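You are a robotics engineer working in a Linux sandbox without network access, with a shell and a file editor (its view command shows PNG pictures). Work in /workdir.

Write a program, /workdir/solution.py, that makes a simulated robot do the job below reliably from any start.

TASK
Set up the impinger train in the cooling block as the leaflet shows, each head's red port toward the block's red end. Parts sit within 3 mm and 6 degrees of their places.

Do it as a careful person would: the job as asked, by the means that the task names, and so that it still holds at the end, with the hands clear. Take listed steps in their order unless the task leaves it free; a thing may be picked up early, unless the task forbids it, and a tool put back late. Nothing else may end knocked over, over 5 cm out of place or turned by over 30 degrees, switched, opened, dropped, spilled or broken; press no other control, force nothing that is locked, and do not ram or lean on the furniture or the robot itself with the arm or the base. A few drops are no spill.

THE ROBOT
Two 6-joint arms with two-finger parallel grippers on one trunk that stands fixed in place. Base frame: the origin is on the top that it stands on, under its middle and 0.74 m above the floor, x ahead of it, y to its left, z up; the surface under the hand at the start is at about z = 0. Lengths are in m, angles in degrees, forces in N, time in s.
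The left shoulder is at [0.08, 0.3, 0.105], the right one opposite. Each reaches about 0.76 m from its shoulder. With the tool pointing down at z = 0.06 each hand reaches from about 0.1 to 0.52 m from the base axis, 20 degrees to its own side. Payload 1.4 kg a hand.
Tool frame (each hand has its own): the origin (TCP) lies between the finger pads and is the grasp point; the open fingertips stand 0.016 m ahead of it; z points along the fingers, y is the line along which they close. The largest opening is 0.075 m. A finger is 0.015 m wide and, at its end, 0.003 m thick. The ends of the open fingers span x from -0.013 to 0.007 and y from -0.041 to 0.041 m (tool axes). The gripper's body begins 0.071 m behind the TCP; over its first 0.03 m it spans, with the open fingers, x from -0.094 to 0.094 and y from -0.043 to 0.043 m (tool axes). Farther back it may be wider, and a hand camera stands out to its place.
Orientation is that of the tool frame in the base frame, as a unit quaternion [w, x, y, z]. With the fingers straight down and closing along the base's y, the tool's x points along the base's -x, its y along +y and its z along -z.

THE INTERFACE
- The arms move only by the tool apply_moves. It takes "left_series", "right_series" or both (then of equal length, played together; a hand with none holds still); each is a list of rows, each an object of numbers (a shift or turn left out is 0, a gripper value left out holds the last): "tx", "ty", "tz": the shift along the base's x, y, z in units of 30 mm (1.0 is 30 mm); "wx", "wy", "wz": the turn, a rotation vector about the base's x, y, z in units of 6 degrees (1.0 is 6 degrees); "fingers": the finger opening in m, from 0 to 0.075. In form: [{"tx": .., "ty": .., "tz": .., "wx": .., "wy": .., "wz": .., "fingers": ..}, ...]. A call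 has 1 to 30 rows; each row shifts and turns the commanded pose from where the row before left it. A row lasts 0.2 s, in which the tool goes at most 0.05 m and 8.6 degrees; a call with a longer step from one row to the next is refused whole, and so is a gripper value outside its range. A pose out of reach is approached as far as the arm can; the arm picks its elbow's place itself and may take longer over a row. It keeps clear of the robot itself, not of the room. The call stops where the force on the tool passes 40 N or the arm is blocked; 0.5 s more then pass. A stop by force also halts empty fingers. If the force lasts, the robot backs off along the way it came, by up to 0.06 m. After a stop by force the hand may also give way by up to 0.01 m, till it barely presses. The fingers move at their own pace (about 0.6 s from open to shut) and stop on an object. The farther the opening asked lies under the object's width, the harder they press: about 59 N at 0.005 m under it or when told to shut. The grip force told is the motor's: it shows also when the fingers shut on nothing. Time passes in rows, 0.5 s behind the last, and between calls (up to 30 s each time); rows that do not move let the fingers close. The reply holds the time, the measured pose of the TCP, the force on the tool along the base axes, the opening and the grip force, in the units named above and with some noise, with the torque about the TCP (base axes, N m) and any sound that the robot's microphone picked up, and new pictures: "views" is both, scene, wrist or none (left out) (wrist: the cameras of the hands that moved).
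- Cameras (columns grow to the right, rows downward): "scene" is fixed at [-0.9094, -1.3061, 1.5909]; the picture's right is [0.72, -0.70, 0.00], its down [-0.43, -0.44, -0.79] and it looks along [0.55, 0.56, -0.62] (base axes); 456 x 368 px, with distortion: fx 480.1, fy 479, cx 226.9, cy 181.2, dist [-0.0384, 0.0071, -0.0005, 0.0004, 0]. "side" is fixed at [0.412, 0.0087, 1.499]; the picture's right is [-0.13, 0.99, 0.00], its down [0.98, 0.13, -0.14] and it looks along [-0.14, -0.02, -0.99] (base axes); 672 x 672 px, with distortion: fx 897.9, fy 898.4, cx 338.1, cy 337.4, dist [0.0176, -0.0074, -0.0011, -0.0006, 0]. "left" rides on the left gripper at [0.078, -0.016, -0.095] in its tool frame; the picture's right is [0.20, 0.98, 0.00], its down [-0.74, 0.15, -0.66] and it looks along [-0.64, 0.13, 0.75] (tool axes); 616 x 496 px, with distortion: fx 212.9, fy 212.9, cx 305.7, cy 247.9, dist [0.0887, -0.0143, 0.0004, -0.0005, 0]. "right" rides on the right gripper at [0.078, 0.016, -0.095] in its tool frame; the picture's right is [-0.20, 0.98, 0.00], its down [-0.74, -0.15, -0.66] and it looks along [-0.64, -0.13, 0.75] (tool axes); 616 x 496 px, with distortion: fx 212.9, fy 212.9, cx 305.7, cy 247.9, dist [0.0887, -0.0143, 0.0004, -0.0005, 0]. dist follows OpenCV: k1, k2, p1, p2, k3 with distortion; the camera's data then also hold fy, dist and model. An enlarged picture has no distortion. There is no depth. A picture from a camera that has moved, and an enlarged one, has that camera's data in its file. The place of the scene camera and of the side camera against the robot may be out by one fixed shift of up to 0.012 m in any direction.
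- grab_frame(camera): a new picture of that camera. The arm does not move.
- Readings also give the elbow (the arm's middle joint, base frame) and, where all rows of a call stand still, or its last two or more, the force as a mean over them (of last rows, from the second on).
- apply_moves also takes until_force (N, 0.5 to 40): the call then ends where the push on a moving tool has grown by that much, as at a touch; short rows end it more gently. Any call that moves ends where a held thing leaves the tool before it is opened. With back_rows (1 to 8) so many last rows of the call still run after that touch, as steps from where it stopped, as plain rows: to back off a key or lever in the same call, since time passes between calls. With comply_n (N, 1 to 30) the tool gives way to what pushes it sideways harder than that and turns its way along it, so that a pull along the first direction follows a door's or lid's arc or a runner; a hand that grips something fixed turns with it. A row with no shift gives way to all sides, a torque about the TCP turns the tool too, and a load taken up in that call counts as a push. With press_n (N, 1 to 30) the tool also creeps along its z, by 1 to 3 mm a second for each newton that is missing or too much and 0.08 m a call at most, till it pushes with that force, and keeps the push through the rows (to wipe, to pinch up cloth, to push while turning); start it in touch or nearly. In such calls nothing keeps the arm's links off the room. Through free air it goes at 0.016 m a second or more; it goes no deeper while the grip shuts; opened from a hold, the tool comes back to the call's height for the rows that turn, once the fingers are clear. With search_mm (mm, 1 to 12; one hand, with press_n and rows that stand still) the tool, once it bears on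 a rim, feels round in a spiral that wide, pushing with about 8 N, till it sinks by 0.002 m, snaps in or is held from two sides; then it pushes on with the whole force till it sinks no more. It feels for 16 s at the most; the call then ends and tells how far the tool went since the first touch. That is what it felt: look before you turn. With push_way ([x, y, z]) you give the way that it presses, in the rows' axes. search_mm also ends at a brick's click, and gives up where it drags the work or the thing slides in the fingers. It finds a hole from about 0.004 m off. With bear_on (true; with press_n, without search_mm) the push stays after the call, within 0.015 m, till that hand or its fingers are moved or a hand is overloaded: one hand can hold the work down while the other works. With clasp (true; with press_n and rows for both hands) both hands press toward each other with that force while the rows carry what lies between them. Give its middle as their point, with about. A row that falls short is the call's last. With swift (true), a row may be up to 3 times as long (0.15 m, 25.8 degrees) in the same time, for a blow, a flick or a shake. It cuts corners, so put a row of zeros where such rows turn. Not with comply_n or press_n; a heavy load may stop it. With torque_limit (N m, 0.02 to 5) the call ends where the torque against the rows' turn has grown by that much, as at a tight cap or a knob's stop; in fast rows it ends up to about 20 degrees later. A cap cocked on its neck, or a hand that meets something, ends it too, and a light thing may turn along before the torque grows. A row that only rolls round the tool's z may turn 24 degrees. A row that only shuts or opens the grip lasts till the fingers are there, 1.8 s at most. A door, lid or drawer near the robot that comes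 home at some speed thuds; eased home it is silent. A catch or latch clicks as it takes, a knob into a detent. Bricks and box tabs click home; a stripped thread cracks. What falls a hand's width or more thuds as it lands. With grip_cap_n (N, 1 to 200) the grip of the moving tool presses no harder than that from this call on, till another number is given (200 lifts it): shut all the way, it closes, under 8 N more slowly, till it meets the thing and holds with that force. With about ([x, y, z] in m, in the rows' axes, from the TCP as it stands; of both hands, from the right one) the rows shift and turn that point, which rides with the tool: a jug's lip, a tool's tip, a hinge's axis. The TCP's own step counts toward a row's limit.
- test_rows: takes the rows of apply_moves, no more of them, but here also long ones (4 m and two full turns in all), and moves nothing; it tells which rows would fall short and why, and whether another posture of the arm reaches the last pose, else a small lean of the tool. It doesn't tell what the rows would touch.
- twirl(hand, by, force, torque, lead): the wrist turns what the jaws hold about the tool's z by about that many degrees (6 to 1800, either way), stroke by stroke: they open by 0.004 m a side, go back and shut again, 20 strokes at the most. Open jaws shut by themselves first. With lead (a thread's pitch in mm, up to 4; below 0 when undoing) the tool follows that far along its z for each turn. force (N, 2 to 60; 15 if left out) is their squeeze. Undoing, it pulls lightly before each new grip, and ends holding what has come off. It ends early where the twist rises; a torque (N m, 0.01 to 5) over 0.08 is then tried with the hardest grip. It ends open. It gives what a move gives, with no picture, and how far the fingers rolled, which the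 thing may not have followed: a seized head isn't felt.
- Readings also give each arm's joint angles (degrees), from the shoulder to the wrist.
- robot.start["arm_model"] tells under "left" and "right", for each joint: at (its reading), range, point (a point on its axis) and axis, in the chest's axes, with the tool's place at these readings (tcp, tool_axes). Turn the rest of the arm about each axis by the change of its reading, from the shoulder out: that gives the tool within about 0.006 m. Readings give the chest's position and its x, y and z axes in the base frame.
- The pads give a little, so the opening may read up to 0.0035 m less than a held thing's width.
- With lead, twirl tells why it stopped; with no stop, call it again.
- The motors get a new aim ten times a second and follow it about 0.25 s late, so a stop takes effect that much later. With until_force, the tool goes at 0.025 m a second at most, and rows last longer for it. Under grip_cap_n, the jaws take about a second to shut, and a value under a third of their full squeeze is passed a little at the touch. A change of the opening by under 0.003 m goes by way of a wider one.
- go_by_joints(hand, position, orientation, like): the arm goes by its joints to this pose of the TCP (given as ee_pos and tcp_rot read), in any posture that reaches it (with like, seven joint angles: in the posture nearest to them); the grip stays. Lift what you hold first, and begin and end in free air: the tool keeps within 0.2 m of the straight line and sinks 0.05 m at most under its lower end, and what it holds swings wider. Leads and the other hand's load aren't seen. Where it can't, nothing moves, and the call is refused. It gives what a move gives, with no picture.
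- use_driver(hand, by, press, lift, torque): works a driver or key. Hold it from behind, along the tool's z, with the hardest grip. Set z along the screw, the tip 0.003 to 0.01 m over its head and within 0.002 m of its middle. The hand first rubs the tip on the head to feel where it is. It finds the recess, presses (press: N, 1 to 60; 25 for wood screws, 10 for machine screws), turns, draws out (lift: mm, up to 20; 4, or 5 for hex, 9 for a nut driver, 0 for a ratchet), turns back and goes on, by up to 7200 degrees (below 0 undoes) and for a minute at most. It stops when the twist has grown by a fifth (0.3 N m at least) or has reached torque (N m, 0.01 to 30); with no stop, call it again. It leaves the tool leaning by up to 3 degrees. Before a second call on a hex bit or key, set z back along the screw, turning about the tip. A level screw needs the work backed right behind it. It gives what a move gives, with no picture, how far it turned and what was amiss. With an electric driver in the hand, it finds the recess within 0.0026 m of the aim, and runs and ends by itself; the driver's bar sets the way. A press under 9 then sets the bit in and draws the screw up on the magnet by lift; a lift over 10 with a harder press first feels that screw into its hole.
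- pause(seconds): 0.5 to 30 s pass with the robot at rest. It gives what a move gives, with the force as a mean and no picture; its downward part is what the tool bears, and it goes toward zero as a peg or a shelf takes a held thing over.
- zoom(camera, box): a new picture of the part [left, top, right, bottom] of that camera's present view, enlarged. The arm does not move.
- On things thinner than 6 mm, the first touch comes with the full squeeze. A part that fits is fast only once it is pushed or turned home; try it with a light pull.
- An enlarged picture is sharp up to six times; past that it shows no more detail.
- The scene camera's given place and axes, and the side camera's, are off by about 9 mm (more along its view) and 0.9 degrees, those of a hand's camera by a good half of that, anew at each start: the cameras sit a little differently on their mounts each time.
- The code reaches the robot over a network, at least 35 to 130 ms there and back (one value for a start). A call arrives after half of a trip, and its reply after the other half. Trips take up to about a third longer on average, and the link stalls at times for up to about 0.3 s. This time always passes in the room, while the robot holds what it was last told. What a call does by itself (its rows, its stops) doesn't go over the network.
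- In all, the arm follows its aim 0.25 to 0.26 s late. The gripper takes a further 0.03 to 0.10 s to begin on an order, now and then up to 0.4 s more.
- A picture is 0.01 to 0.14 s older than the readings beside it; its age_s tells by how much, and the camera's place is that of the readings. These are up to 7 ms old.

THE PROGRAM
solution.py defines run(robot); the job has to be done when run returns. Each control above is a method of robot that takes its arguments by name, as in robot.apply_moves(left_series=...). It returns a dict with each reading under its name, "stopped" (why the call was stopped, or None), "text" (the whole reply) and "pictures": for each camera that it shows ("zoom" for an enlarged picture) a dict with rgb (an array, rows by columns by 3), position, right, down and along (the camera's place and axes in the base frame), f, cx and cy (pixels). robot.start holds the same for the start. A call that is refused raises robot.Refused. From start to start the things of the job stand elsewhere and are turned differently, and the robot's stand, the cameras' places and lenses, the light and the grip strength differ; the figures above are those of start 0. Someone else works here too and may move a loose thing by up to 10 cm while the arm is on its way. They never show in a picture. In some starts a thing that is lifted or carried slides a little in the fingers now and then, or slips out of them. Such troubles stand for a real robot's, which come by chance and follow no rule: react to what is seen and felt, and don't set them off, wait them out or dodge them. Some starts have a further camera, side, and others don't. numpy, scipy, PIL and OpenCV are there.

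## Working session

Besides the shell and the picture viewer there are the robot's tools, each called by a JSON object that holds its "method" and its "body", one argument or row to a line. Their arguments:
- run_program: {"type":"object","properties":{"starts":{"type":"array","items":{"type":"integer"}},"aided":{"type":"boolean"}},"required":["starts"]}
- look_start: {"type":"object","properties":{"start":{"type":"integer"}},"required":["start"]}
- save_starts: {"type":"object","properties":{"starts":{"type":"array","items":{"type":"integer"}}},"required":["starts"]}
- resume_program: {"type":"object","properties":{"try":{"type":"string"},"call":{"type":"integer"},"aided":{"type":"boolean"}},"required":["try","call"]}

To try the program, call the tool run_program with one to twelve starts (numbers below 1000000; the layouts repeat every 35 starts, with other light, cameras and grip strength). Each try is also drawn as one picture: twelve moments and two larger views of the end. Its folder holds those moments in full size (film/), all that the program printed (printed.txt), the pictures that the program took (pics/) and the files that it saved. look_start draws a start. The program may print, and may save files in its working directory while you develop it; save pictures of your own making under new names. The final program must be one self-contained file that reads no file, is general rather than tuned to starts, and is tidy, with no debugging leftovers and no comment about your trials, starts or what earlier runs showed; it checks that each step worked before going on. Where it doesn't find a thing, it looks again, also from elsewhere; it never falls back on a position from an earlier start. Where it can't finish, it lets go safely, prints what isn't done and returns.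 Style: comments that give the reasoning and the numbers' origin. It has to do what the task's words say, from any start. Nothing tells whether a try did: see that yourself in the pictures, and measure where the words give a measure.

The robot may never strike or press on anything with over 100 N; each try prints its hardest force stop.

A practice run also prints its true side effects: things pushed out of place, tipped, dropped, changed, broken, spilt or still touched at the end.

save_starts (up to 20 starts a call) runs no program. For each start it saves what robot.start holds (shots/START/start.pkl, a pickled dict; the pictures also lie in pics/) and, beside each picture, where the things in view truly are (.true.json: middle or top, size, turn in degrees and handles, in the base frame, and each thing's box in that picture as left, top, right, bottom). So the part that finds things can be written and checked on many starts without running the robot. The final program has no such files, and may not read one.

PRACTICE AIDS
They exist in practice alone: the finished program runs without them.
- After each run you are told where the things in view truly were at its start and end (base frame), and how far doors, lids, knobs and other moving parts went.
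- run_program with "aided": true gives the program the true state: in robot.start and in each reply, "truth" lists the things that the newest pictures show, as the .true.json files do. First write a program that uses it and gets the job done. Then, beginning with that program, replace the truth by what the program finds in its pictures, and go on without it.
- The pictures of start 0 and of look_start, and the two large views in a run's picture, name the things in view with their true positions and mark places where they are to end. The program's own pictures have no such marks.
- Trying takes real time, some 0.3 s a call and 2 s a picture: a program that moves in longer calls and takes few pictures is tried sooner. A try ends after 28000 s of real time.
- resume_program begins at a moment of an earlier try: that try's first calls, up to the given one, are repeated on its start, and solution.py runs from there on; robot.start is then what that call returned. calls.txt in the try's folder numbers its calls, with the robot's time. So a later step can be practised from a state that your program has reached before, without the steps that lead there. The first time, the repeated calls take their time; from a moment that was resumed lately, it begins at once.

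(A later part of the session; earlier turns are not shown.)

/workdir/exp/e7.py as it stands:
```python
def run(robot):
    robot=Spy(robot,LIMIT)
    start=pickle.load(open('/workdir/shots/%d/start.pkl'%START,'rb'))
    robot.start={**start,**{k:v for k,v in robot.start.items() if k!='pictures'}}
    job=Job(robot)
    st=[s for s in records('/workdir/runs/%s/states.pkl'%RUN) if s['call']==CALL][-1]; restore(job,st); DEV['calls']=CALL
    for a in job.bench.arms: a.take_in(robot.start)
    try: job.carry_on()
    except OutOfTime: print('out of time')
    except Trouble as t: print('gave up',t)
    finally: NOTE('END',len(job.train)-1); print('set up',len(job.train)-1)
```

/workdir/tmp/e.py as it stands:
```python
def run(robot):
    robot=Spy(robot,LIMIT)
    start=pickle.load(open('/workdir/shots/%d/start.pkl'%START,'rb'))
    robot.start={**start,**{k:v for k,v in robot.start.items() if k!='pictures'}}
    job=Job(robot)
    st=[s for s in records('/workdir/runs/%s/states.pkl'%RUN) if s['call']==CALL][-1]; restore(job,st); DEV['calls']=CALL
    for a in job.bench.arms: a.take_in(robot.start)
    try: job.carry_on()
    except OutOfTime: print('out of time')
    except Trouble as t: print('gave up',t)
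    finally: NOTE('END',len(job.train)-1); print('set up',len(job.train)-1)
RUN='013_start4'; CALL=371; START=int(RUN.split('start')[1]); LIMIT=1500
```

{"method": "run_program", "body": {
  "starts": [0,1,2,3,6,7,8,9,10,11,12,13]
}}

```text
start 0: the program ran to its end; ended at 153 s after 99 calls; force stops 0; side effects: none; picture: runs/016_start0/film.png
truly, at the start (base frame, m): impinger bottle middle [0.506, 0.276, 0.053], turned -14.0 degrees; impinger bottle middle [0.16, 0.198, 0.053], turned -142.0 degrees; impinger bottle middle [0.269, 0.201, 0.053], turned 123.0 degrees; impinger bottle middle [0.116, 0.079, 0.053], turned 127.0 degrees; impinger head middle [0.169, -0.102, 0.018], turned -139.0 degrees; impinger head middle [0.589, -0.339, 0.018], turned 66.0 degrees; impinger head middle [0.347, -0.185, 0.031], turned 50.0 degrees; impinger head middle [0.487, -0.013, 0.018], turned 7.0 degrees; bridge tube middle [0.428, 0.129, 0.024], turned -139.0 degrees; bridge tube middle [0.337, 0.161, 0.024], turned 145.0 degrees; bridge tube middle [0.31, -0.03, 0.024], turned 99.0 degrees; inlet nozzle middle [0.12, -0.19, 0.021], turned 171.0 degrees; outlet nipple middle [0.479, 0.106, 0.021], turned -79.0 degrees; head stand middle [0.411, -0.326, 0.048], turned 13.0 degrees; display board middle [0.367, 0.575, 0.007], turned -90.0 degrees; cell block middle [0.265, 0.585, 0.011], turned -90.0 degrees
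truly, at the end (base frame, m): impinger bottle middle [0.506, 0.276, 0.053], turned -14.0 degrees; impinger bottle middle [0.16, 0.198, 0.053], turned -142.0 degrees; impinger bottle middle [0.269, 0.201, 0.053], turned 123.0 degrees; impinger bottle middle [0.116, 0.079, 0.053], turned 127.0 degrees; impinger head middle [0.169, -0.102, 0.018], turned -139.0 degrees; impinger head middle [0.589, -0.339, 0.018], turned 66.0 degrees; impinger head middle [0.347, -0.185, 0.031], turned 50.0 degrees; impinger head middle [0.487, -0.013, 0.018], turned 7.0 degrees; bridge tube middle [0.428, 0.129, 0.024], turned -139.0 degrees; bridge tube middle [0.337, 0.161, 0.024], turned 145.0 degrees; bridge tube middle [0.31, -0.03, 0.024], turned 99.0 degrees; inlet nozzle middle [0.12, -0.19, 0.021], turned 171.0 degrees; outlet nipple middle [0.479, 0.106, 0.021], turned -79.0 degrees; fittings block middle [0.25, -0.01, 0.01], turned -90.0 degrees; leaflet middle [0.624, 0.03, 0.133], turned -90.0 degrees; head stand middle [0.411, -0.326, 0.048], turned 13.0 degrees
missing []

start 1: the program ran to its end; ended at 172 s after 106 calls; force stops 0; side effects: none; picture: runs/016_start1/film.png
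truly, at the start (base frame, m): impinger bottle middle [0.232, 0.165, 0.053], turned -162.0 degrees; impinger bottle middle [0.129, -0.181, 0.053], turned -16.0 degrees; impinger bottle middle [0.466, -0.143, 0.053], turned 174.0 degrees; impinger bottle middle [0.157, -0.109, 0.053], turned 64.0 degrees; impinger head middle [0.466, -0.32, 0.012], turned -61.0 degrees; impinger head middle [0.318, -0.093, 0.018], turned 172.0 degrees; impinger head middle [0.119, -0.519, 0.018], turned -79.0 degrees; impinger head middle [0.354, -0.578, 0.018], turned 77.0 degrees; bridge tube middle [0.304, -0.311, 0.024], turned -131.0 degrees; bridge tube middle [0.429, 0.038, 0.024], turned -172.0 degrees; bridge tube middle [0.325, -0.005, 0.024], turned 116.0 degrees; inlet nozzle middle [0.482, -0.196, 0.008], turned 132.0 degrees; outlet nipple middle [0.496, 0.103, 0.021], turned -7.0 degrees; display board middle [0.367, 0.375, 0.007], turned -90.0 degrees; air pump middle [0.445, 0.425, 0.022], turned 0.0 degrees; battery cell middle [0.283, 0.385, 0.016], turned 90.0 degrees
truly, at the end (base frame, m): impinger bottle middle [0.232, 0.165, 0.053], turned -162.0 degrees; impinger bottle middle [0.129, -0.181, 0.053], turned -16.0 degrees; impinger bottle middle [0.466, -0.143, 0.053], turned 174.0 degrees; impinger bottle middle [0.157, -0.109, 0.053], turned 64.0 degrees; impinger head middle [0.466, -0.32, 0.012], turned -61.0 degrees; impinger head middle [0.318, -0.093, 0.018], turned 172.0 degrees; impinger head middle [0.119, -0.519, 0.018], turned -79.0 degrees; impinger head middle [0.354, -0.578, 0.018], turned 77.0 degrees; bridge tube middle [0.304, -0.311, 0.024], turned -131.0 degrees; bridge tube middle [0.429, 0.038, 0.024], turned -172.0 degrees; bridge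 tube middle [0.325, -0.005, 0.024], turned 116.0 degrees; inlet nozzle middle [0.482, -0.196, 0.008], turned 132.0 degrees; outlet nipple middle [0.496, 0.103, 0.021], turned -7.0 degrees; head stand middle [0.277, -0.475, 0.048], turned -2.0 degrees; battery cell middle [0.247, 0.385, 0.016], turned -90.0 degrees; battery cell middle [0.283, 0.385, 0.016], turned 90.0 degrees
missing []

start 2: the program ran to its end; ended at 130 s after 88 calls; force stops 0; side effects: none; picture: runs/016_start2/film.png
truly, at the start (base frame, m): impinger bottle middle [0.117, 0.01, 0.053], turned -150.0 degrees; impinger bottle middle [0.242, 0.308, 0.053], turned 43.0 degrees; impinger bottle middle [0.46, 0.114, 0.053], turned 81.0 degrees; impinger bottle middle [0.374, 0.213, 0.053], turned -161.0 degrees; impinger head middle [0.368, -0.484, 0.018], turned 69.0 degrees; impinger head middle [0.381, -0.362, 0.018], turned 148.0 degrees; impinger head middle [0.315, -0.345, 0.011], turned -54.0 degrees; impinger head middle [0.173, -0.475, 0.024], turned 177.0 degrees; bridge tube middle [0.128, 0.066, 0.024], turned 156.0 degrees; bridge tube middle [0.434, -0.194, 0.024], turned 53.0 degrees; bridge tube middle [0.313, 0.129, 0.024], turned 118.0 degrees; inlet nozzle middle [0.171, -0.071, 0.021], turned -88.0 degrees; outlet nipple middle [0.334, -0.097, 0.021], turned 98.0 degrees; head stand middle [0.263, -0.413, 0.048], turned -5.0 degrees; display board middle [0.367, 0.475, 0.007], turned -90.0 degrees; battery cell middle [0.283, 0.485, 0.016], turned 90.0 degrees
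truly, at the end (base frame, m): impinger bottle middle [0.117, 0.01, 0.053], turned -150.0 degrees; impinger bottle middle [0.242, 0.308, 0.053], turned 43.0 degrees; impinger bottle middle [0.46, 0.114, 0.053], turned 81.0 degrees; impinger bottle middle [0.374, 0.213, 0.053], turned -161.0 degrees; impinger head middle [0.368, -0.484, 0.018], turned 69.0 degrees; impinger head middle [0.381, -0.362, 0.018], turned 148.0 degrees; impinger head middle [0.315, -0.345, 0.011], turned -54.0 degrees; impinger head middle [0.173, -0.475, 0.024], turned 177.0 degrees; bridge tube middle [0.128, 0.066, 0.024], turned 156.0 degrees; bridge tube middle [0.434, -0.194, 0.024], turned 53.0 degrees; bridge tube middle [0.313, 0.129, 0.024], turned 118.0 degrees; inlet nozzle middle [0.171, -0.071, 0.021], turned -88.0 degrees; outlet nipple middle [0.334, -0.097, 0.021], turned 98.0 degrees; head stand middle [0.263, -0.413, 0.048], turned -5.0 degrees; fittings block middle [0.25, -0.11, 0.01], turned -90.0 degrees; leaflet middle [0.594, -0.136, 0.133], turned -88.0 degrees
missing []

start 3: the program ran to its end; ended at 133 s after 94 calls; force stops 0; side effects: none; picture: runs/016_start3/film.png
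truly, at the start (base frame, m): impinger bottle middle [0.469, -0.025, 0.053], turned -94.0 degrees; impinger bottle middle [0.139, 0.09, 0.053], turned 19.0 degrees; impinger bottle middle [0.355, 0.283, 0.053], turned 9.0 degrees; impinger bottle middle [0.239, 0.182, 0.053], turned 97.0 degrees; impinger head middle [0.596, -0.379, 0.018], turned -16.0 degrees; impinger head middle [0.313, -0.411, 0.018], turned 121.0 degrees; impinger head middle [0.421, -0.226, 0.018], turned 96.0 degrees; impinger head middle [0.416, -0.41, 0.018], turned 118.0 degrees; bridge tube middle [0.305, 0.139, 0.024], turned -23.0 degrees; bridge tube middle [0.285, 0.255, 0.024], turned 97.0 degrees; bridge tube middle [0.454, 0.084, 0.024], turned 138.0 degrees; inlet nozzle middle [0.174, -0.302, 0.021], turned -81.0 degrees; outlet nipple middle [0.405, 0.188, 0.021], turned -62.0 degrees; head stand middle [0.457, -0.344, 0.048], turned -8.0 degrees; display board middle [0.367, 0.525, 0.007], turned -90.0 degrees; battery cell middle [0.283, 0.535, 0.016], turned 90.0 degrees
truly, at the end (base frame, m): impinger bottle middle [0.469, -0.025, 0.053], turned -94.0 degrees; impinger bottle middle [0.139, 0.09, 0.053], turned 19.0 degrees; impinger bottle middle [0.355, 0.283, 0.053], turned 9.0 degrees; impinger bottle middle [0.239, 0.182, 0.053], turned 97.0 degrees; impinger head middle [0.596, -0.379, 0.018], turned -16.0 degrees; impinger head middle [0.313, -0.411, 0.018], turned 121.0 degrees; impinger head middle [0.421, -0.226, 0.018], turned 96.0 degrees; impinger head middle [0.416, -0.41, 0.018], turned 118.0 degrees; bridge tube middle [0.305, 0.139, 0.024], turned -23.0 degrees; bridge tube middle [0.285, 0.255, 0.024], turned 97.0 degrees; bridge tube middle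 [0.454, 0.084, 0.024], turned 138.0 degrees; inlet nozzle middle [0.174, -0.302, 0.021], turned -81.0 degrees; outlet nipple middle [0.405, 0.188, 0.021], turned -62.0 degrees; fittings block middle [0.25, -0.06, 0.01], turned -90.0 degrees; head stand middle [0.457, -0.344, 0.048], turned -8.0 degrees
missing []

start 6: the program ran to its end; ended at 134 s after 86 calls; force stops 0; side effects: none; picture: runs/016_start6/film.png
truly, at the start (base frame, m): impinger bottle middle [0.418, 0.096, 0.053], turned -130.0 degrees; impinger bottle middle [0.246, 0.112, 0.053], turned -125.0 degrees; impinger bottle middle [0.192, 0.208, 0.053], turned -76.0 degrees; impinger bottle middle [0.362, 0.288, 0.053], turned -108.0 degrees; impinger head middle [0.511, -0.417, 0.018], turned 150.0 degrees; impinger head middle [0.155, -0.201, 0.018], turned 75.0 degrees; impinger head middle [0.285, -0.471, 0.018], turned -132.0 degrees; impinger head middle [0.316, -0.129, 0.018], turned -176.0 degrees; bridge tube middle [0.463, -0.155, 0.024], turned -163.0 degrees; bridge tube middle [0.464, -0.084, 0.024], turned 100.0 degrees; bridge tube middle [0.328, -0.047, 0.024], turned 73.0 degrees; inlet nozzle middle [0.101, -0.128, 0.021], turned -58.0 degrees; outlet nipple middle [0.327, 0.207, 0.021], turned 58.0 degrees; head stand middle [0.335, -0.38, 0.048], turned 0.0 degrees; display board middle [0.367, 0.475, 0.007], turned -90.0 degrees; battery cell middle [0.283, 0.485, 0.016], turned 90.0 degrees
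truly, at the end (base frame, m): impinger bottle middle [0.418, 0.096, 0.053], turned -130.0 degrees; impinger bottle middle [0.246, 0.112, 0.053], turned -125.0 degrees; impinger bottle middle [0.192, 0.208, 0.053], turned -76.0 degrees; impinger bottle middle [0.362, 0.288, 0.053], turned -108.0 degrees; impinger head middle [0.511, -0.417, 0.018], turned 150.0 degrees; impinger head middle [0.155, -0.201, 0.018], turned 75.0 degrees; impinger head middle [0.285, -0.471, 0.018], turned -132.0 degrees; impinger head middle [0.316, -0.129, 0.018], turned -176.0 degrees; bridge tube middle [0.463, -0.155, 0.024], turned -163.0 degrees; bridge tube middle [0.464, -0.084, 0.024], turned 100.0 degrees; bridge tube middle [0.328, -0.047, 0.024], turned 73.0 degrees; inlet nozzle middle [0.101, -0.128, 0.021], turned -58.0 degrees; outlet nipple middle [0.327, 0.207, 0.021], turned 58.0 degrees; head stand middle [0.335, -0.38, 0.048], turned 0.0 degrees; fittings block middle [0.25, -0.11, 0.01], turned -90.0 degrees; battery cell middle [0.283, 0.485, 0.016], turned 90.0 degrees
missing []

start 7: the program ran to its end; ended at 259 s after 173 calls; force stops 0; side effects: none; picture: runs/016_start7/film.png
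truly, at the start (base frame, m): impinger bottle middle [0.37, 0.074, 0.053], turned -155.0 degrees; impinger bottle middle [0.312, -0.182, 0.053], turned 29.0 degrees; impinger bottle middle [0.324, -0.037, 0.053], turned 145.0 degrees; impinger bottle middle [0.153, -0.135, 0.053], turned -118.0 degrees; impinger head middle [0.453, -0.393, 0.013], turned 121.0 degrees; impinger head middle [0.431, -0.248, 0.012], turned -13.0 degrees; impinger head middle [0.154, -0.446, 0.018], turned -27.0 degrees; impinger head middle [0.462, -0.303, 0.018], turned 129.0 degrees; bridge tube middle [0.306, -0.314, 0.024], turned 46.0 degrees; bridge tube middle [0.224, -0.113, 0.024], turned -167.0 degrees; bridge tube middle [0.486, -0.382, 0.006], turned 91.0 degrees; inlet nozzle middle [0.149, -0.616, 0.021], turned -146.0 degrees; outlet nipple middle [0.316, -0.477, 0.021], turned 13.0 degrees; air pump middle [0.445, 0.325, 0.022], turned 0.0 degrees; display board middle [0.367, 0.275, 0.007], turned -90.0 degrees; battery cell middle [0.283, 0.285, 0.016], turned 90.0 degrees
truly, at the end (base frame, m): impinger bottle middle [0.37, 0.074, 0.053], turned -155.0 degrees; impinger bottle middle [0.312, -0.182, 0.053], turned 29.0 degrees; impinger bottle middle [0.324, -0.037, 0.053], turned 145.0 degrees; impinger bottle middle [0.153, -0.135, 0.053], turned -118.0 degrees; impinger head middle [0.453, -0.393, 0.013], turned 121.0 degrees; impinger head middle [0.431, -0.248, 0.012], turned -13.0 degrees; impinger head middle [0.154, -0.446, 0.018], turned -27.0 degrees; impinger head middle [0.462, -0.303, 0.018], turned 129.0 degrees; bridge tube middle [0.224, -0.113, 0.024], turned -167.0 degrees; bridge tube middle [0.486, -0.382, 0.006], turned 91.0 degrees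; inlet nozzle middle [0.149, -0.616, 0.021], turned -146.0 degrees; outlet nipple middle [0.316, -0.477, 0.021], turned 13.0 degrees; fittings block middle [0.25, -0.31, 0.01], turned -90.0 degrees; battery cell middle [0.247, 0.285, 0.016], turned -90.0 degrees; battery cell middle [0.283, 0.285, 0.016], turned 90.0 degrees; cell block middle [0.265, 0.285, 0.011], turned -90.0 degrees
missing ['bridge']

start 8: the program ran to its end; ended at 140 s after 98 calls; force stops 0; side effects: none; picture: runs/016_start8/film.png
truly, at the start (base frame, m): impinger bottle middle [0.45, 0.253, 0.053], turned -52.0 degrees; impinger bottle middle [0.266, 0.289, 0.053], turned -132.0 degrees; impinger bottle middle [0.315, 0.364, 0.053], turned -41.0 degrees; impinger bottle middle [0.309, 0.03, 0.053], turned 163.0 degrees; impinger head middle [0.459, 0.029, 0.011], turned -65.0 degrees; impinger head middle [0.441, -0.385, 0.018], turned -31.0 degrees; impinger head middle [0.167, -0.222, 0.018], turned -114.0 degrees; impinger head middle [0.283, -0.238, 0.024], turned 19.0 degrees; bridge tube middle [0.499, 0.34, 0.024], turned 47.0 degrees; bridge tube middle [0.488, -0.113, 0.024], turned 97.0 degrees; bridge tube middle [0.095, 0.095, 0.024], turned 69.0 degrees; inlet nozzle middle [0.291, -0.026, 0.021], turned 54.0 degrees; outlet nipple middle [0.356, 0.281, 0.021], turned -128.0 degrees; head stand middle [0.313, -0.297, 0.048], turned 1.0 degrees; display board middle [0.367, 0.575, 0.007], turned -90.0 degrees; battery cell middle [0.283, 0.585, 0.016], turned 90.0 degrees
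truly, at the end (base frame, m): impinger bottle middle [0.45, 0.253, 0.053], turned -52.0 degrees; impinger bottle middle [0.266, 0.289, 0.053], turned -132.0 degrees; impinger bottle middle [0.315, 0.364, 0.053], turned -41.0 degrees; impinger bottle middle [0.309, 0.03, 0.053], turned 163.0 degrees; impinger head middle [0.459, 0.029, 0.011], turned -65.0 degrees; impinger head middle [0.441, -0.385, 0.018], turned -31.0 degrees; impinger head middle [0.167, -0.222, 0.018], turned -114.0 degrees; impinger head middle [0.283, -0.238, 0.024], turned 19.0 degrees; bridge tube middle [0.499, 0.34, 0.024], turned 47.0 degrees; bridge tube middle [0.488, -0.113, 0.024], turned 97.0 degrees; bridge tube middle [0.095, 0.095, 0.024], turned 69.0 degrees; inlet nozzle middle [0.291, -0.026, 0.021], turned 54.0 degrees; outlet nipple middle [0.356, 0.281, 0.021], turned -128.0 degrees; head stand middle [0.313, -0.297, 0.048], turned 1.0 degrees; fittings block middle [0.222, -0.029, 0.01], turned -89.0 degrees; battery cell middle [0.283, 0.585, 0.016], turned 90.0 degrees
missing []

start 9: the program ran to its end; ended at 172 s after 117 calls; force stops 0; side effects: none; picture: runs/016_start9/film.png
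truly, at the start (base frame, m): impinger bottle middle [0.305, -0.108, 0.053], turned -1.0 degrees; impinger bottle middle [0.316, -0.247, 0.053], turned 59.0 degrees; impinger bottle middle [0.112, 0.038, 0.053], turned 2.0 degrees; impinger bottle middle [0.433, 0.057, 0.053], turned 32.0 degrees; impinger head middle [0.312, -0.595, 0.018], turned 82.0 degrees; impinger head middle [0.384, -0.602, 0.018], turned 4.0 degrees; impinger head middle [0.522, -0.517, 0.018], turned 54.0 degrees; impinger head middle [0.162, -0.37, 0.018], turned -79.0 degrees; bridge tube middle [0.141, -0.121, 0.024], turned 25.0 degrees; bridge tube middle [0.462, -0.209, 0.024], turned -126.0 degrees; bridge tube middle [0.125, -0.476, 0.024], turned -81.0 degrees; inlet nozzle middle [0.307, 0.038, 0.021], turned 67.0 degrees; outlet nipple middle [0.213, 0.027, 0.021], turned -117.0 degrees; display board middle [0.367, 0.375, 0.007], turned -90.0 degrees; air pump middle [0.445, 0.425, 0.022], turned 0.0 degrees; battery cell middle [0.283, 0.385, 0.016], turned 90.0 degrees
truly, at the end (base frame, m): impinger bottle middle [0.305, -0.108, 0.053], turned -1.0 degrees; impinger bottle middle [0.316, -0.247, 0.053], turned 59.0 degrees; impinger bottle middle [0.112, 0.038, 0.053], turned 2.0 degrees; impinger bottle middle [0.433, 0.057, 0.053], turned 32.0 degrees; impinger head middle [0.312, -0.595, 0.018], turned 82.0 degrees; impinger head middle [0.384, -0.602, 0.018], turned 4.0 degrees; impinger head middle [0.522, -0.517, 0.018], turned 54.0 degrees; impinger head middle [0.162, -0.37, 0.018], turned -79.0 degrees; bridge tube middle [0.141, -0.121, 0.024], turned 25.0 degrees; bridge tube middle [0.462, -0.209, 0.024], turned -126.0 degrees; bridge tube middle [0.125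, -0.476, 0.024], turned -81.0 degrees; inlet nozzle middle [0.307, 0.038, 0.021], turned 67.0 degrees; outlet nipple middle [0.213, 0.027, 0.021], turned -117.0 degrees; head stand middle [0.367, -0.523, 0.048], turned -8.0 degrees; fittings block middle [0.25, -0.21, 0.01], turned -90.0 degrees; leaflet middle [0.617, -0.232, 0.133], turned -90.0 degrees
missing []

start 10: the program ran to its end; ended at 135 s after 90 calls; force stops 0; side effects: none; picture: runs/016_start10/film.png
truly, at the start (base frame, m): impinger bottle middle [0.261, 0.134, 0.053], turned -126.0 degrees; impinger bottle middle [0.099, 0.004, 0.053], turned -13.0 degrees; impinger bottle middle [0.122, 0.139, 0.053], turned 154.0 degrees; impinger bottle middle [0.198, 0.225, 0.053], turned 147.0 degrees; impinger head middle [0.134, -0.19, 0.018], turned 12.0 degrees; impinger head middle [0.438, -0.303, 0.018], turned -67.0 degrees; impinger head middle [0.275, -0.428, 0.018], turned 28.0 degrees; impinger head middle [0.417, -0.461, 0.018], turned -153.0 degrees; bridge tube middle [0.118, -0.125, 0.024], turned -173.0 degrees; bridge tube middle [0.214, 0.01, 0.024], turned -90.0 degrees; bridge tube middle [0.337, 0.156, 0.024], turned 83.0 degrees; inlet nozzle middle [0.179, -0.058, 0.021], turned -3.0 degrees; outlet nipple middle [0.315, -0.099, 0.021], turned 139.0 degrees; head stand middle [0.292, -0.388, 0.048], turned 6.0 degrees; display board middle [0.367, 0.475, 0.007], turned -90.0 degrees; battery cell middle [0.283, 0.485, 0.016], turned 90.0 degrees
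truly, at the end (base frame, m): impinger bottle middle [0.261, 0.134, 0.053], turned -126.0 degrees; impinger bottle middle [0.099, 0.004, 0.053], turned -13.0 degrees; impinger bottle middle [0.122, 0.139, 0.053], turned 154.0 degrees; impinger bottle middle [0.198, 0.225, 0.053], turned 147.0 degrees; impinger head middle [0.134, -0.19, 0.018], turned 12.0 degrees; impinger head middle [0.438, -0.303, 0.018], turned -67.0 degrees; impinger head middle [0.275, -0.428, 0.018], turned 28.0 degrees; impinger head middle [0.417, -0.461, 0.018], turned -153.0 degrees; bridge tube middle [0.118, -0.125, 0.024], turned -173.0 degrees; bridge tube middle [0.214, 0.01, 0.024], turned -90.0 degrees; bridge tube middle [0.337, 0.156, 0.024], turned 83.0 degrees; inlet nozzle middle [0.179, -0.058, 0.021], turned -3.0 degrees; outlet nipple middle [0.315, -0.099, 0.021], turned 139.0 degrees; head stand middle [0.292, -0.388, 0.048], turned 6.0 degrees; fittings block middle [0.25, -0.11, 0.01], turned -90.0 degrees; leaflet middle [0.547, -0.049, 0.133], turned -84.0 degrees
missing []

start 11: the program ran to its end; ended at 286 s after 229 calls; force stops 0; side effects: none; picture: runs/016_start11/film.png
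truly, at the start (base frame, m): impinger bottle middle [0.048, 0.114, 0.053], turned -133.0 degrees; impinger bottle middle [0.277, -0.01, 0.053], turned 94.0 degrees; impinger bottle middle [0.294, 0.204, 0.053], turned -25.0 degrees; impinger bottle middle [0.178, 0.241, 0.053], turned 129.0 degrees; impinger head middle [0.39, -0.256, 0.018], turned -23.0 degrees; impinger head middle [0.164, -0.476, 0.018], turned -20.0 degrees; impinger head middle [0.329, -0.322, 0.024], turned 65.0 degrees; impinger head middle [0.141, -0.417, 0.018], turned -180.0 degrees; bridge tube middle [0.063, -0.152, 0.024], turned -89.0 degrees; bridge tube middle [0.397, 0.055, 0.024], turned -52.0 degrees; bridge tube middle [0.427, -0.063, 0.024], turned 85.0 degrees; inlet nozzle middle [0.139, -0.117, 0.021], turned 119.0 degrees; outlet nipple middle [0.284, -0.173, 0.021], turned 56.0 degrees; head stand middle [0.289, -0.378, 0.048], turned 9.0 degrees; display board middle [0.317, 0.525, 0.007], turned -90.0 degrees; air pump middle [0.395, 0.575, 0.022], turned 0.0 degrees
truly, at the end (base frame, m): impinger bottle middle [0.048, 0.114, 0.053], turned -133.0 degrees; impinger bottle middle [0.277, -0.01, 0.053], turned 94.0 degrees; impinger bottle middle [0.294, 0.204, 0.053], turned -25.0 degrees; impinger bottle middle [0.178, 0.241, 0.053], turned 129.0 degrees; impinger head middle [0.39, -0.256, 0.018], turned -23.0 degrees; impinger head middle [0.164, -0.476, 0.018], turned -20.0 degrees; impinger head middle [0.329, -0.322, 0.024], turned 65.0 degrees; impinger head middle [0.141, -0.417, 0.018], turned -180.0 degrees; bridge tube middle [0.063, -0.152, 0.024], turned -89.0 degrees; bridge tube middle [0.397, 0.055, 0.024], turned -52.0 degrees; bridge tube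 middle [0.427, -0.063, 0.024], turned 85.0 degrees; inlet nozzle middle [0.139, -0.117, 0.021], turned 119.0 degrees; outlet nipple middle [0.284, -0.173, 0.021], turned 56.0 degrees; fittings block middle [0.2, -0.06, 0.01], turned -90.0 degrees; head stand middle [0.289, -0.378, 0.048], turned 9.0 degrees; leaflet middle [0.574, -0.042, 0.133], turned -89.0 degrees
missing []

start 12: the program ran to its end; ended at 178 s after 101 calls; force stops 0; side effects: none; picture: runs/016_start12/film.png
truly, at the start (base frame, m): impinger bottle middle [0.144, -0.139, 0.053], turned -86.0 degrees; impinger bottle middle [0.366, 0.265, 0.053], turned -118.0 degrees; impinger bottle middle [0.253, 0.159, 0.053], turned 49.0 degrees; impinger bottle middle [0.311, -0.058, 0.053], turned -165.0 degrees; impinger head middle [0.316, -0.134, 0.031], turned -17.0 degrees; impinger head middle [0.449, -0.338, 0.018], turned 111.0 degrees; impinger head middle [0.475, -0.202, 0.018], turned -24.0 degrees; impinger head middle [0.449, -0.435, 0.018], turned 102.0 degrees; bridge tube middle [0.135, -0.211, 0.024], turned -121.0 degrees; bridge tube middle [0.456, -0.097, 0.024], turned 102.0 degrees; bridge tube middle [0.139, -0.441, 0.024], turned -39.0 degrees; inlet nozzle middle [0.43, 0.067, 0.021], turned 4.0 degrees; outlet nipple middle [0.25, -0.049, 0.029], turned -156.0 degrees; head stand middle [0.362, -0.379, 0.048], turned 4.0 degrees; display board middle [0.367, 0.475, 0.007], turned -90.0 degrees; battery cell middle [0.283, 0.485, 0.016], turned 90.0 degrees
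truly, at the end (base frame, m): impinger bottle middle [0.144, -0.139, 0.053], turned -86.0 degrees; impinger bottle middle [0.366, 0.265, 0.053], turned -118.0 degrees; impinger bottle middle [0.253, 0.159, 0.053], turned 49.0 degrees; impinger bottle middle [0.311, -0.058, 0.053], turned -165.0 degrees; impinger head middle [0.316, -0.134, 0.031], turned -17.0 degrees; impinger head middle [0.449, -0.338, 0.018], turned 111.0 degrees; impinger head middle [0.475, -0.202, 0.018], turned -24.0 degrees; impinger head middle [0.449, -0.435, 0.018], turned 102.0 degrees; bridge tube middle [0.135, -0.211, 0.024], turned -121.0 degrees; bridge tube middle [0.456, -0.097, 0.024], turned 102.0 degrees; bridge tube middle [0.139, -0.441, 0.024], turned -39.0 degrees; inlet nozzle middle [0.43, 0.067, 0.021], turned 4.0 degrees; outlet nipple middle [0.25, -0.049, 0.029], turned -156.0 degrees; battery cell middle [0.283, 0.485, 0.016], turned 90.0 degrees; battery cell middle [0.247, 0.485, 0.016], turned -90.0 degrees; cell block middle [0.265, 0.485, 0.011], turned -90.0 degrees
missing []

start 13: the program ran to its end; ended at 179 s after 117 calls; force stops 0; side effects: none; picture: runs/016_start13/film.png
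truly, at the start (base frame, m): impinger bottle middle [0.237, 0.052, 0.053], turned 22.0 degrees; impinger bottle middle [0.4, 0.007, 0.053], turned -20.0 degrees; impinger bottle middle [0.326, -0.07, 0.053], turned -154.0 degrees; impinger bottle middle [0.44, 0.166, 0.053], turned -150.0 degrees; impinger head middle [0.506, -0.438, 0.018], turned 2.0 degrees; impinger head middle [0.452, -0.206, 0.024], turned 148.0 degrees; impinger head middle [0.459, -0.615, 0.018], turned -118.0 degrees; impinger head middle [0.458, -0.299, 0.031], turned -90.0 degrees; bridge tube middle [0.292, -0.388, 0.024], turned -104.0 degrees; bridge tube middle [0.154, -0.032, 0.024], turned -106.0 degrees; bridge tube middle [0.272, 0.008, 0.024], turned 1.0 degrees; inlet nozzle middle [0.153, -0.281, 0.021], turned 155.0 degrees; outlet nipple middle [0.332, -0.214, 0.021], turned -122.0 degrees; display board middle [0.367, 0.375, 0.007], turned -90.0 degrees; air pump middle [0.445, 0.425, 0.022], turned 0.0 degrees; battery cell middle [0.283, 0.385, 0.016], turned 90.0 degrees
truly, at the end (base frame, m): impinger bottle middle [0.237, 0.052, 0.053], turned 22.0 degrees; impinger bottle middle [0.4, 0.007, 0.053], turned -20.0 degrees; impinger bottle middle [0.326, -0.07, 0.053], turned -154.0 degrees; impinger bottle middle [0.44, 0.166, 0.053], turned -150.0 degrees; impinger head middle [0.506, -0.438, 0.018], turned 2.0 degrees; impinger head middle [0.452, -0.206, 0.024], turned 148.0 degrees; impinger head middle [0.459, -0.615, 0.018], turned -118.0 degrees; impinger head middle [0.458, -0.299, 0.031], turned -90.0 degrees; bridge tube middle [0.292, -0.388, 0.024], turned -104.0 degrees; bridge tube middle [0.154, -0.032, 0.024], turned -106.0 degrees; bridge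 tube middle [0.272, 0.008, 0.024], turned 1.0 degrees; inlet nozzle middle [0.153, -0.281, 0.021], turned 155.0 degrees; outlet nipple middle [0.332, -0.214, 0.021], turned -122.0 degrees; fittings block middle [0.25, -0.21, 0.01], turned -90.0 degrees; head stand middle [0.338, -0.516, 0.048], turned -11.0 degrees; leaflet middle [0.597, -0.121, 0.133], turned -87.0 degrees
missing []
```

```bash
cd /workdir; ls; ls runs | tail -30; wc -l src/*; cat build.sh mk.sh res.sh nt.sh
```

```text
build.sh
exp
mk.sh
nt.sh
pics
res.sh
runs
shots
solution.py
src
start0
tmp
007_start27
008_start0
009_start2
009_start9
010_start18
010_start2
010_start31
010_start9
011_start0
011_start4
012_start0
012_start4
013_start4
014_start4
015_start26
015_start30
015_start4
015_start5
016_start0
016_start1
016_start10
016_start11
016_start12
016_start13
016_start2
016_start3
016_start6
016_start7
016_start8
016_start9
   160 src/10_geom.py
   240 src/20_shape.py
   212 src/30_things.py
    60 src/35_body.py
   210 src/40_fit.py
   170 src/45_search.py
   169 src/50_arm.py
   121 src/55_room.py
   377 src/60_bench.py
   220 src/70_plan.py
   260 src/80_job.py
  2199 total
# usage: build.sh exp/eN.py
(echo "import os; os.environ['OPENBLAS_NUM_THREADS']='1'"; cat src/*.py exp/dev.py $1) > solution.py; sh mk.sh; python3 -c "import solution"
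cat src/*.py exp/dev.py > tmp/lib.py
# usage: res.sh RUN CALL [LIMIT]
(cat exp/e7.py; echo "RUN='$1'; CALL=$2; START=int(RUN.split('start')[1]); LIMIT=${3:-900}") > tmp/e.py; sh build.sh tmp/e.py
# nt.sh RUN [from to]
grep -v "settle\|block \|adjust\|fixture\|examine" runs/$1/note.txt | sed 's/  */ /g; s/\[ /[/g; s/ False$//' | cut -c1-${4:-220} | sed -n "${2:-1},${3:-999}p"
```

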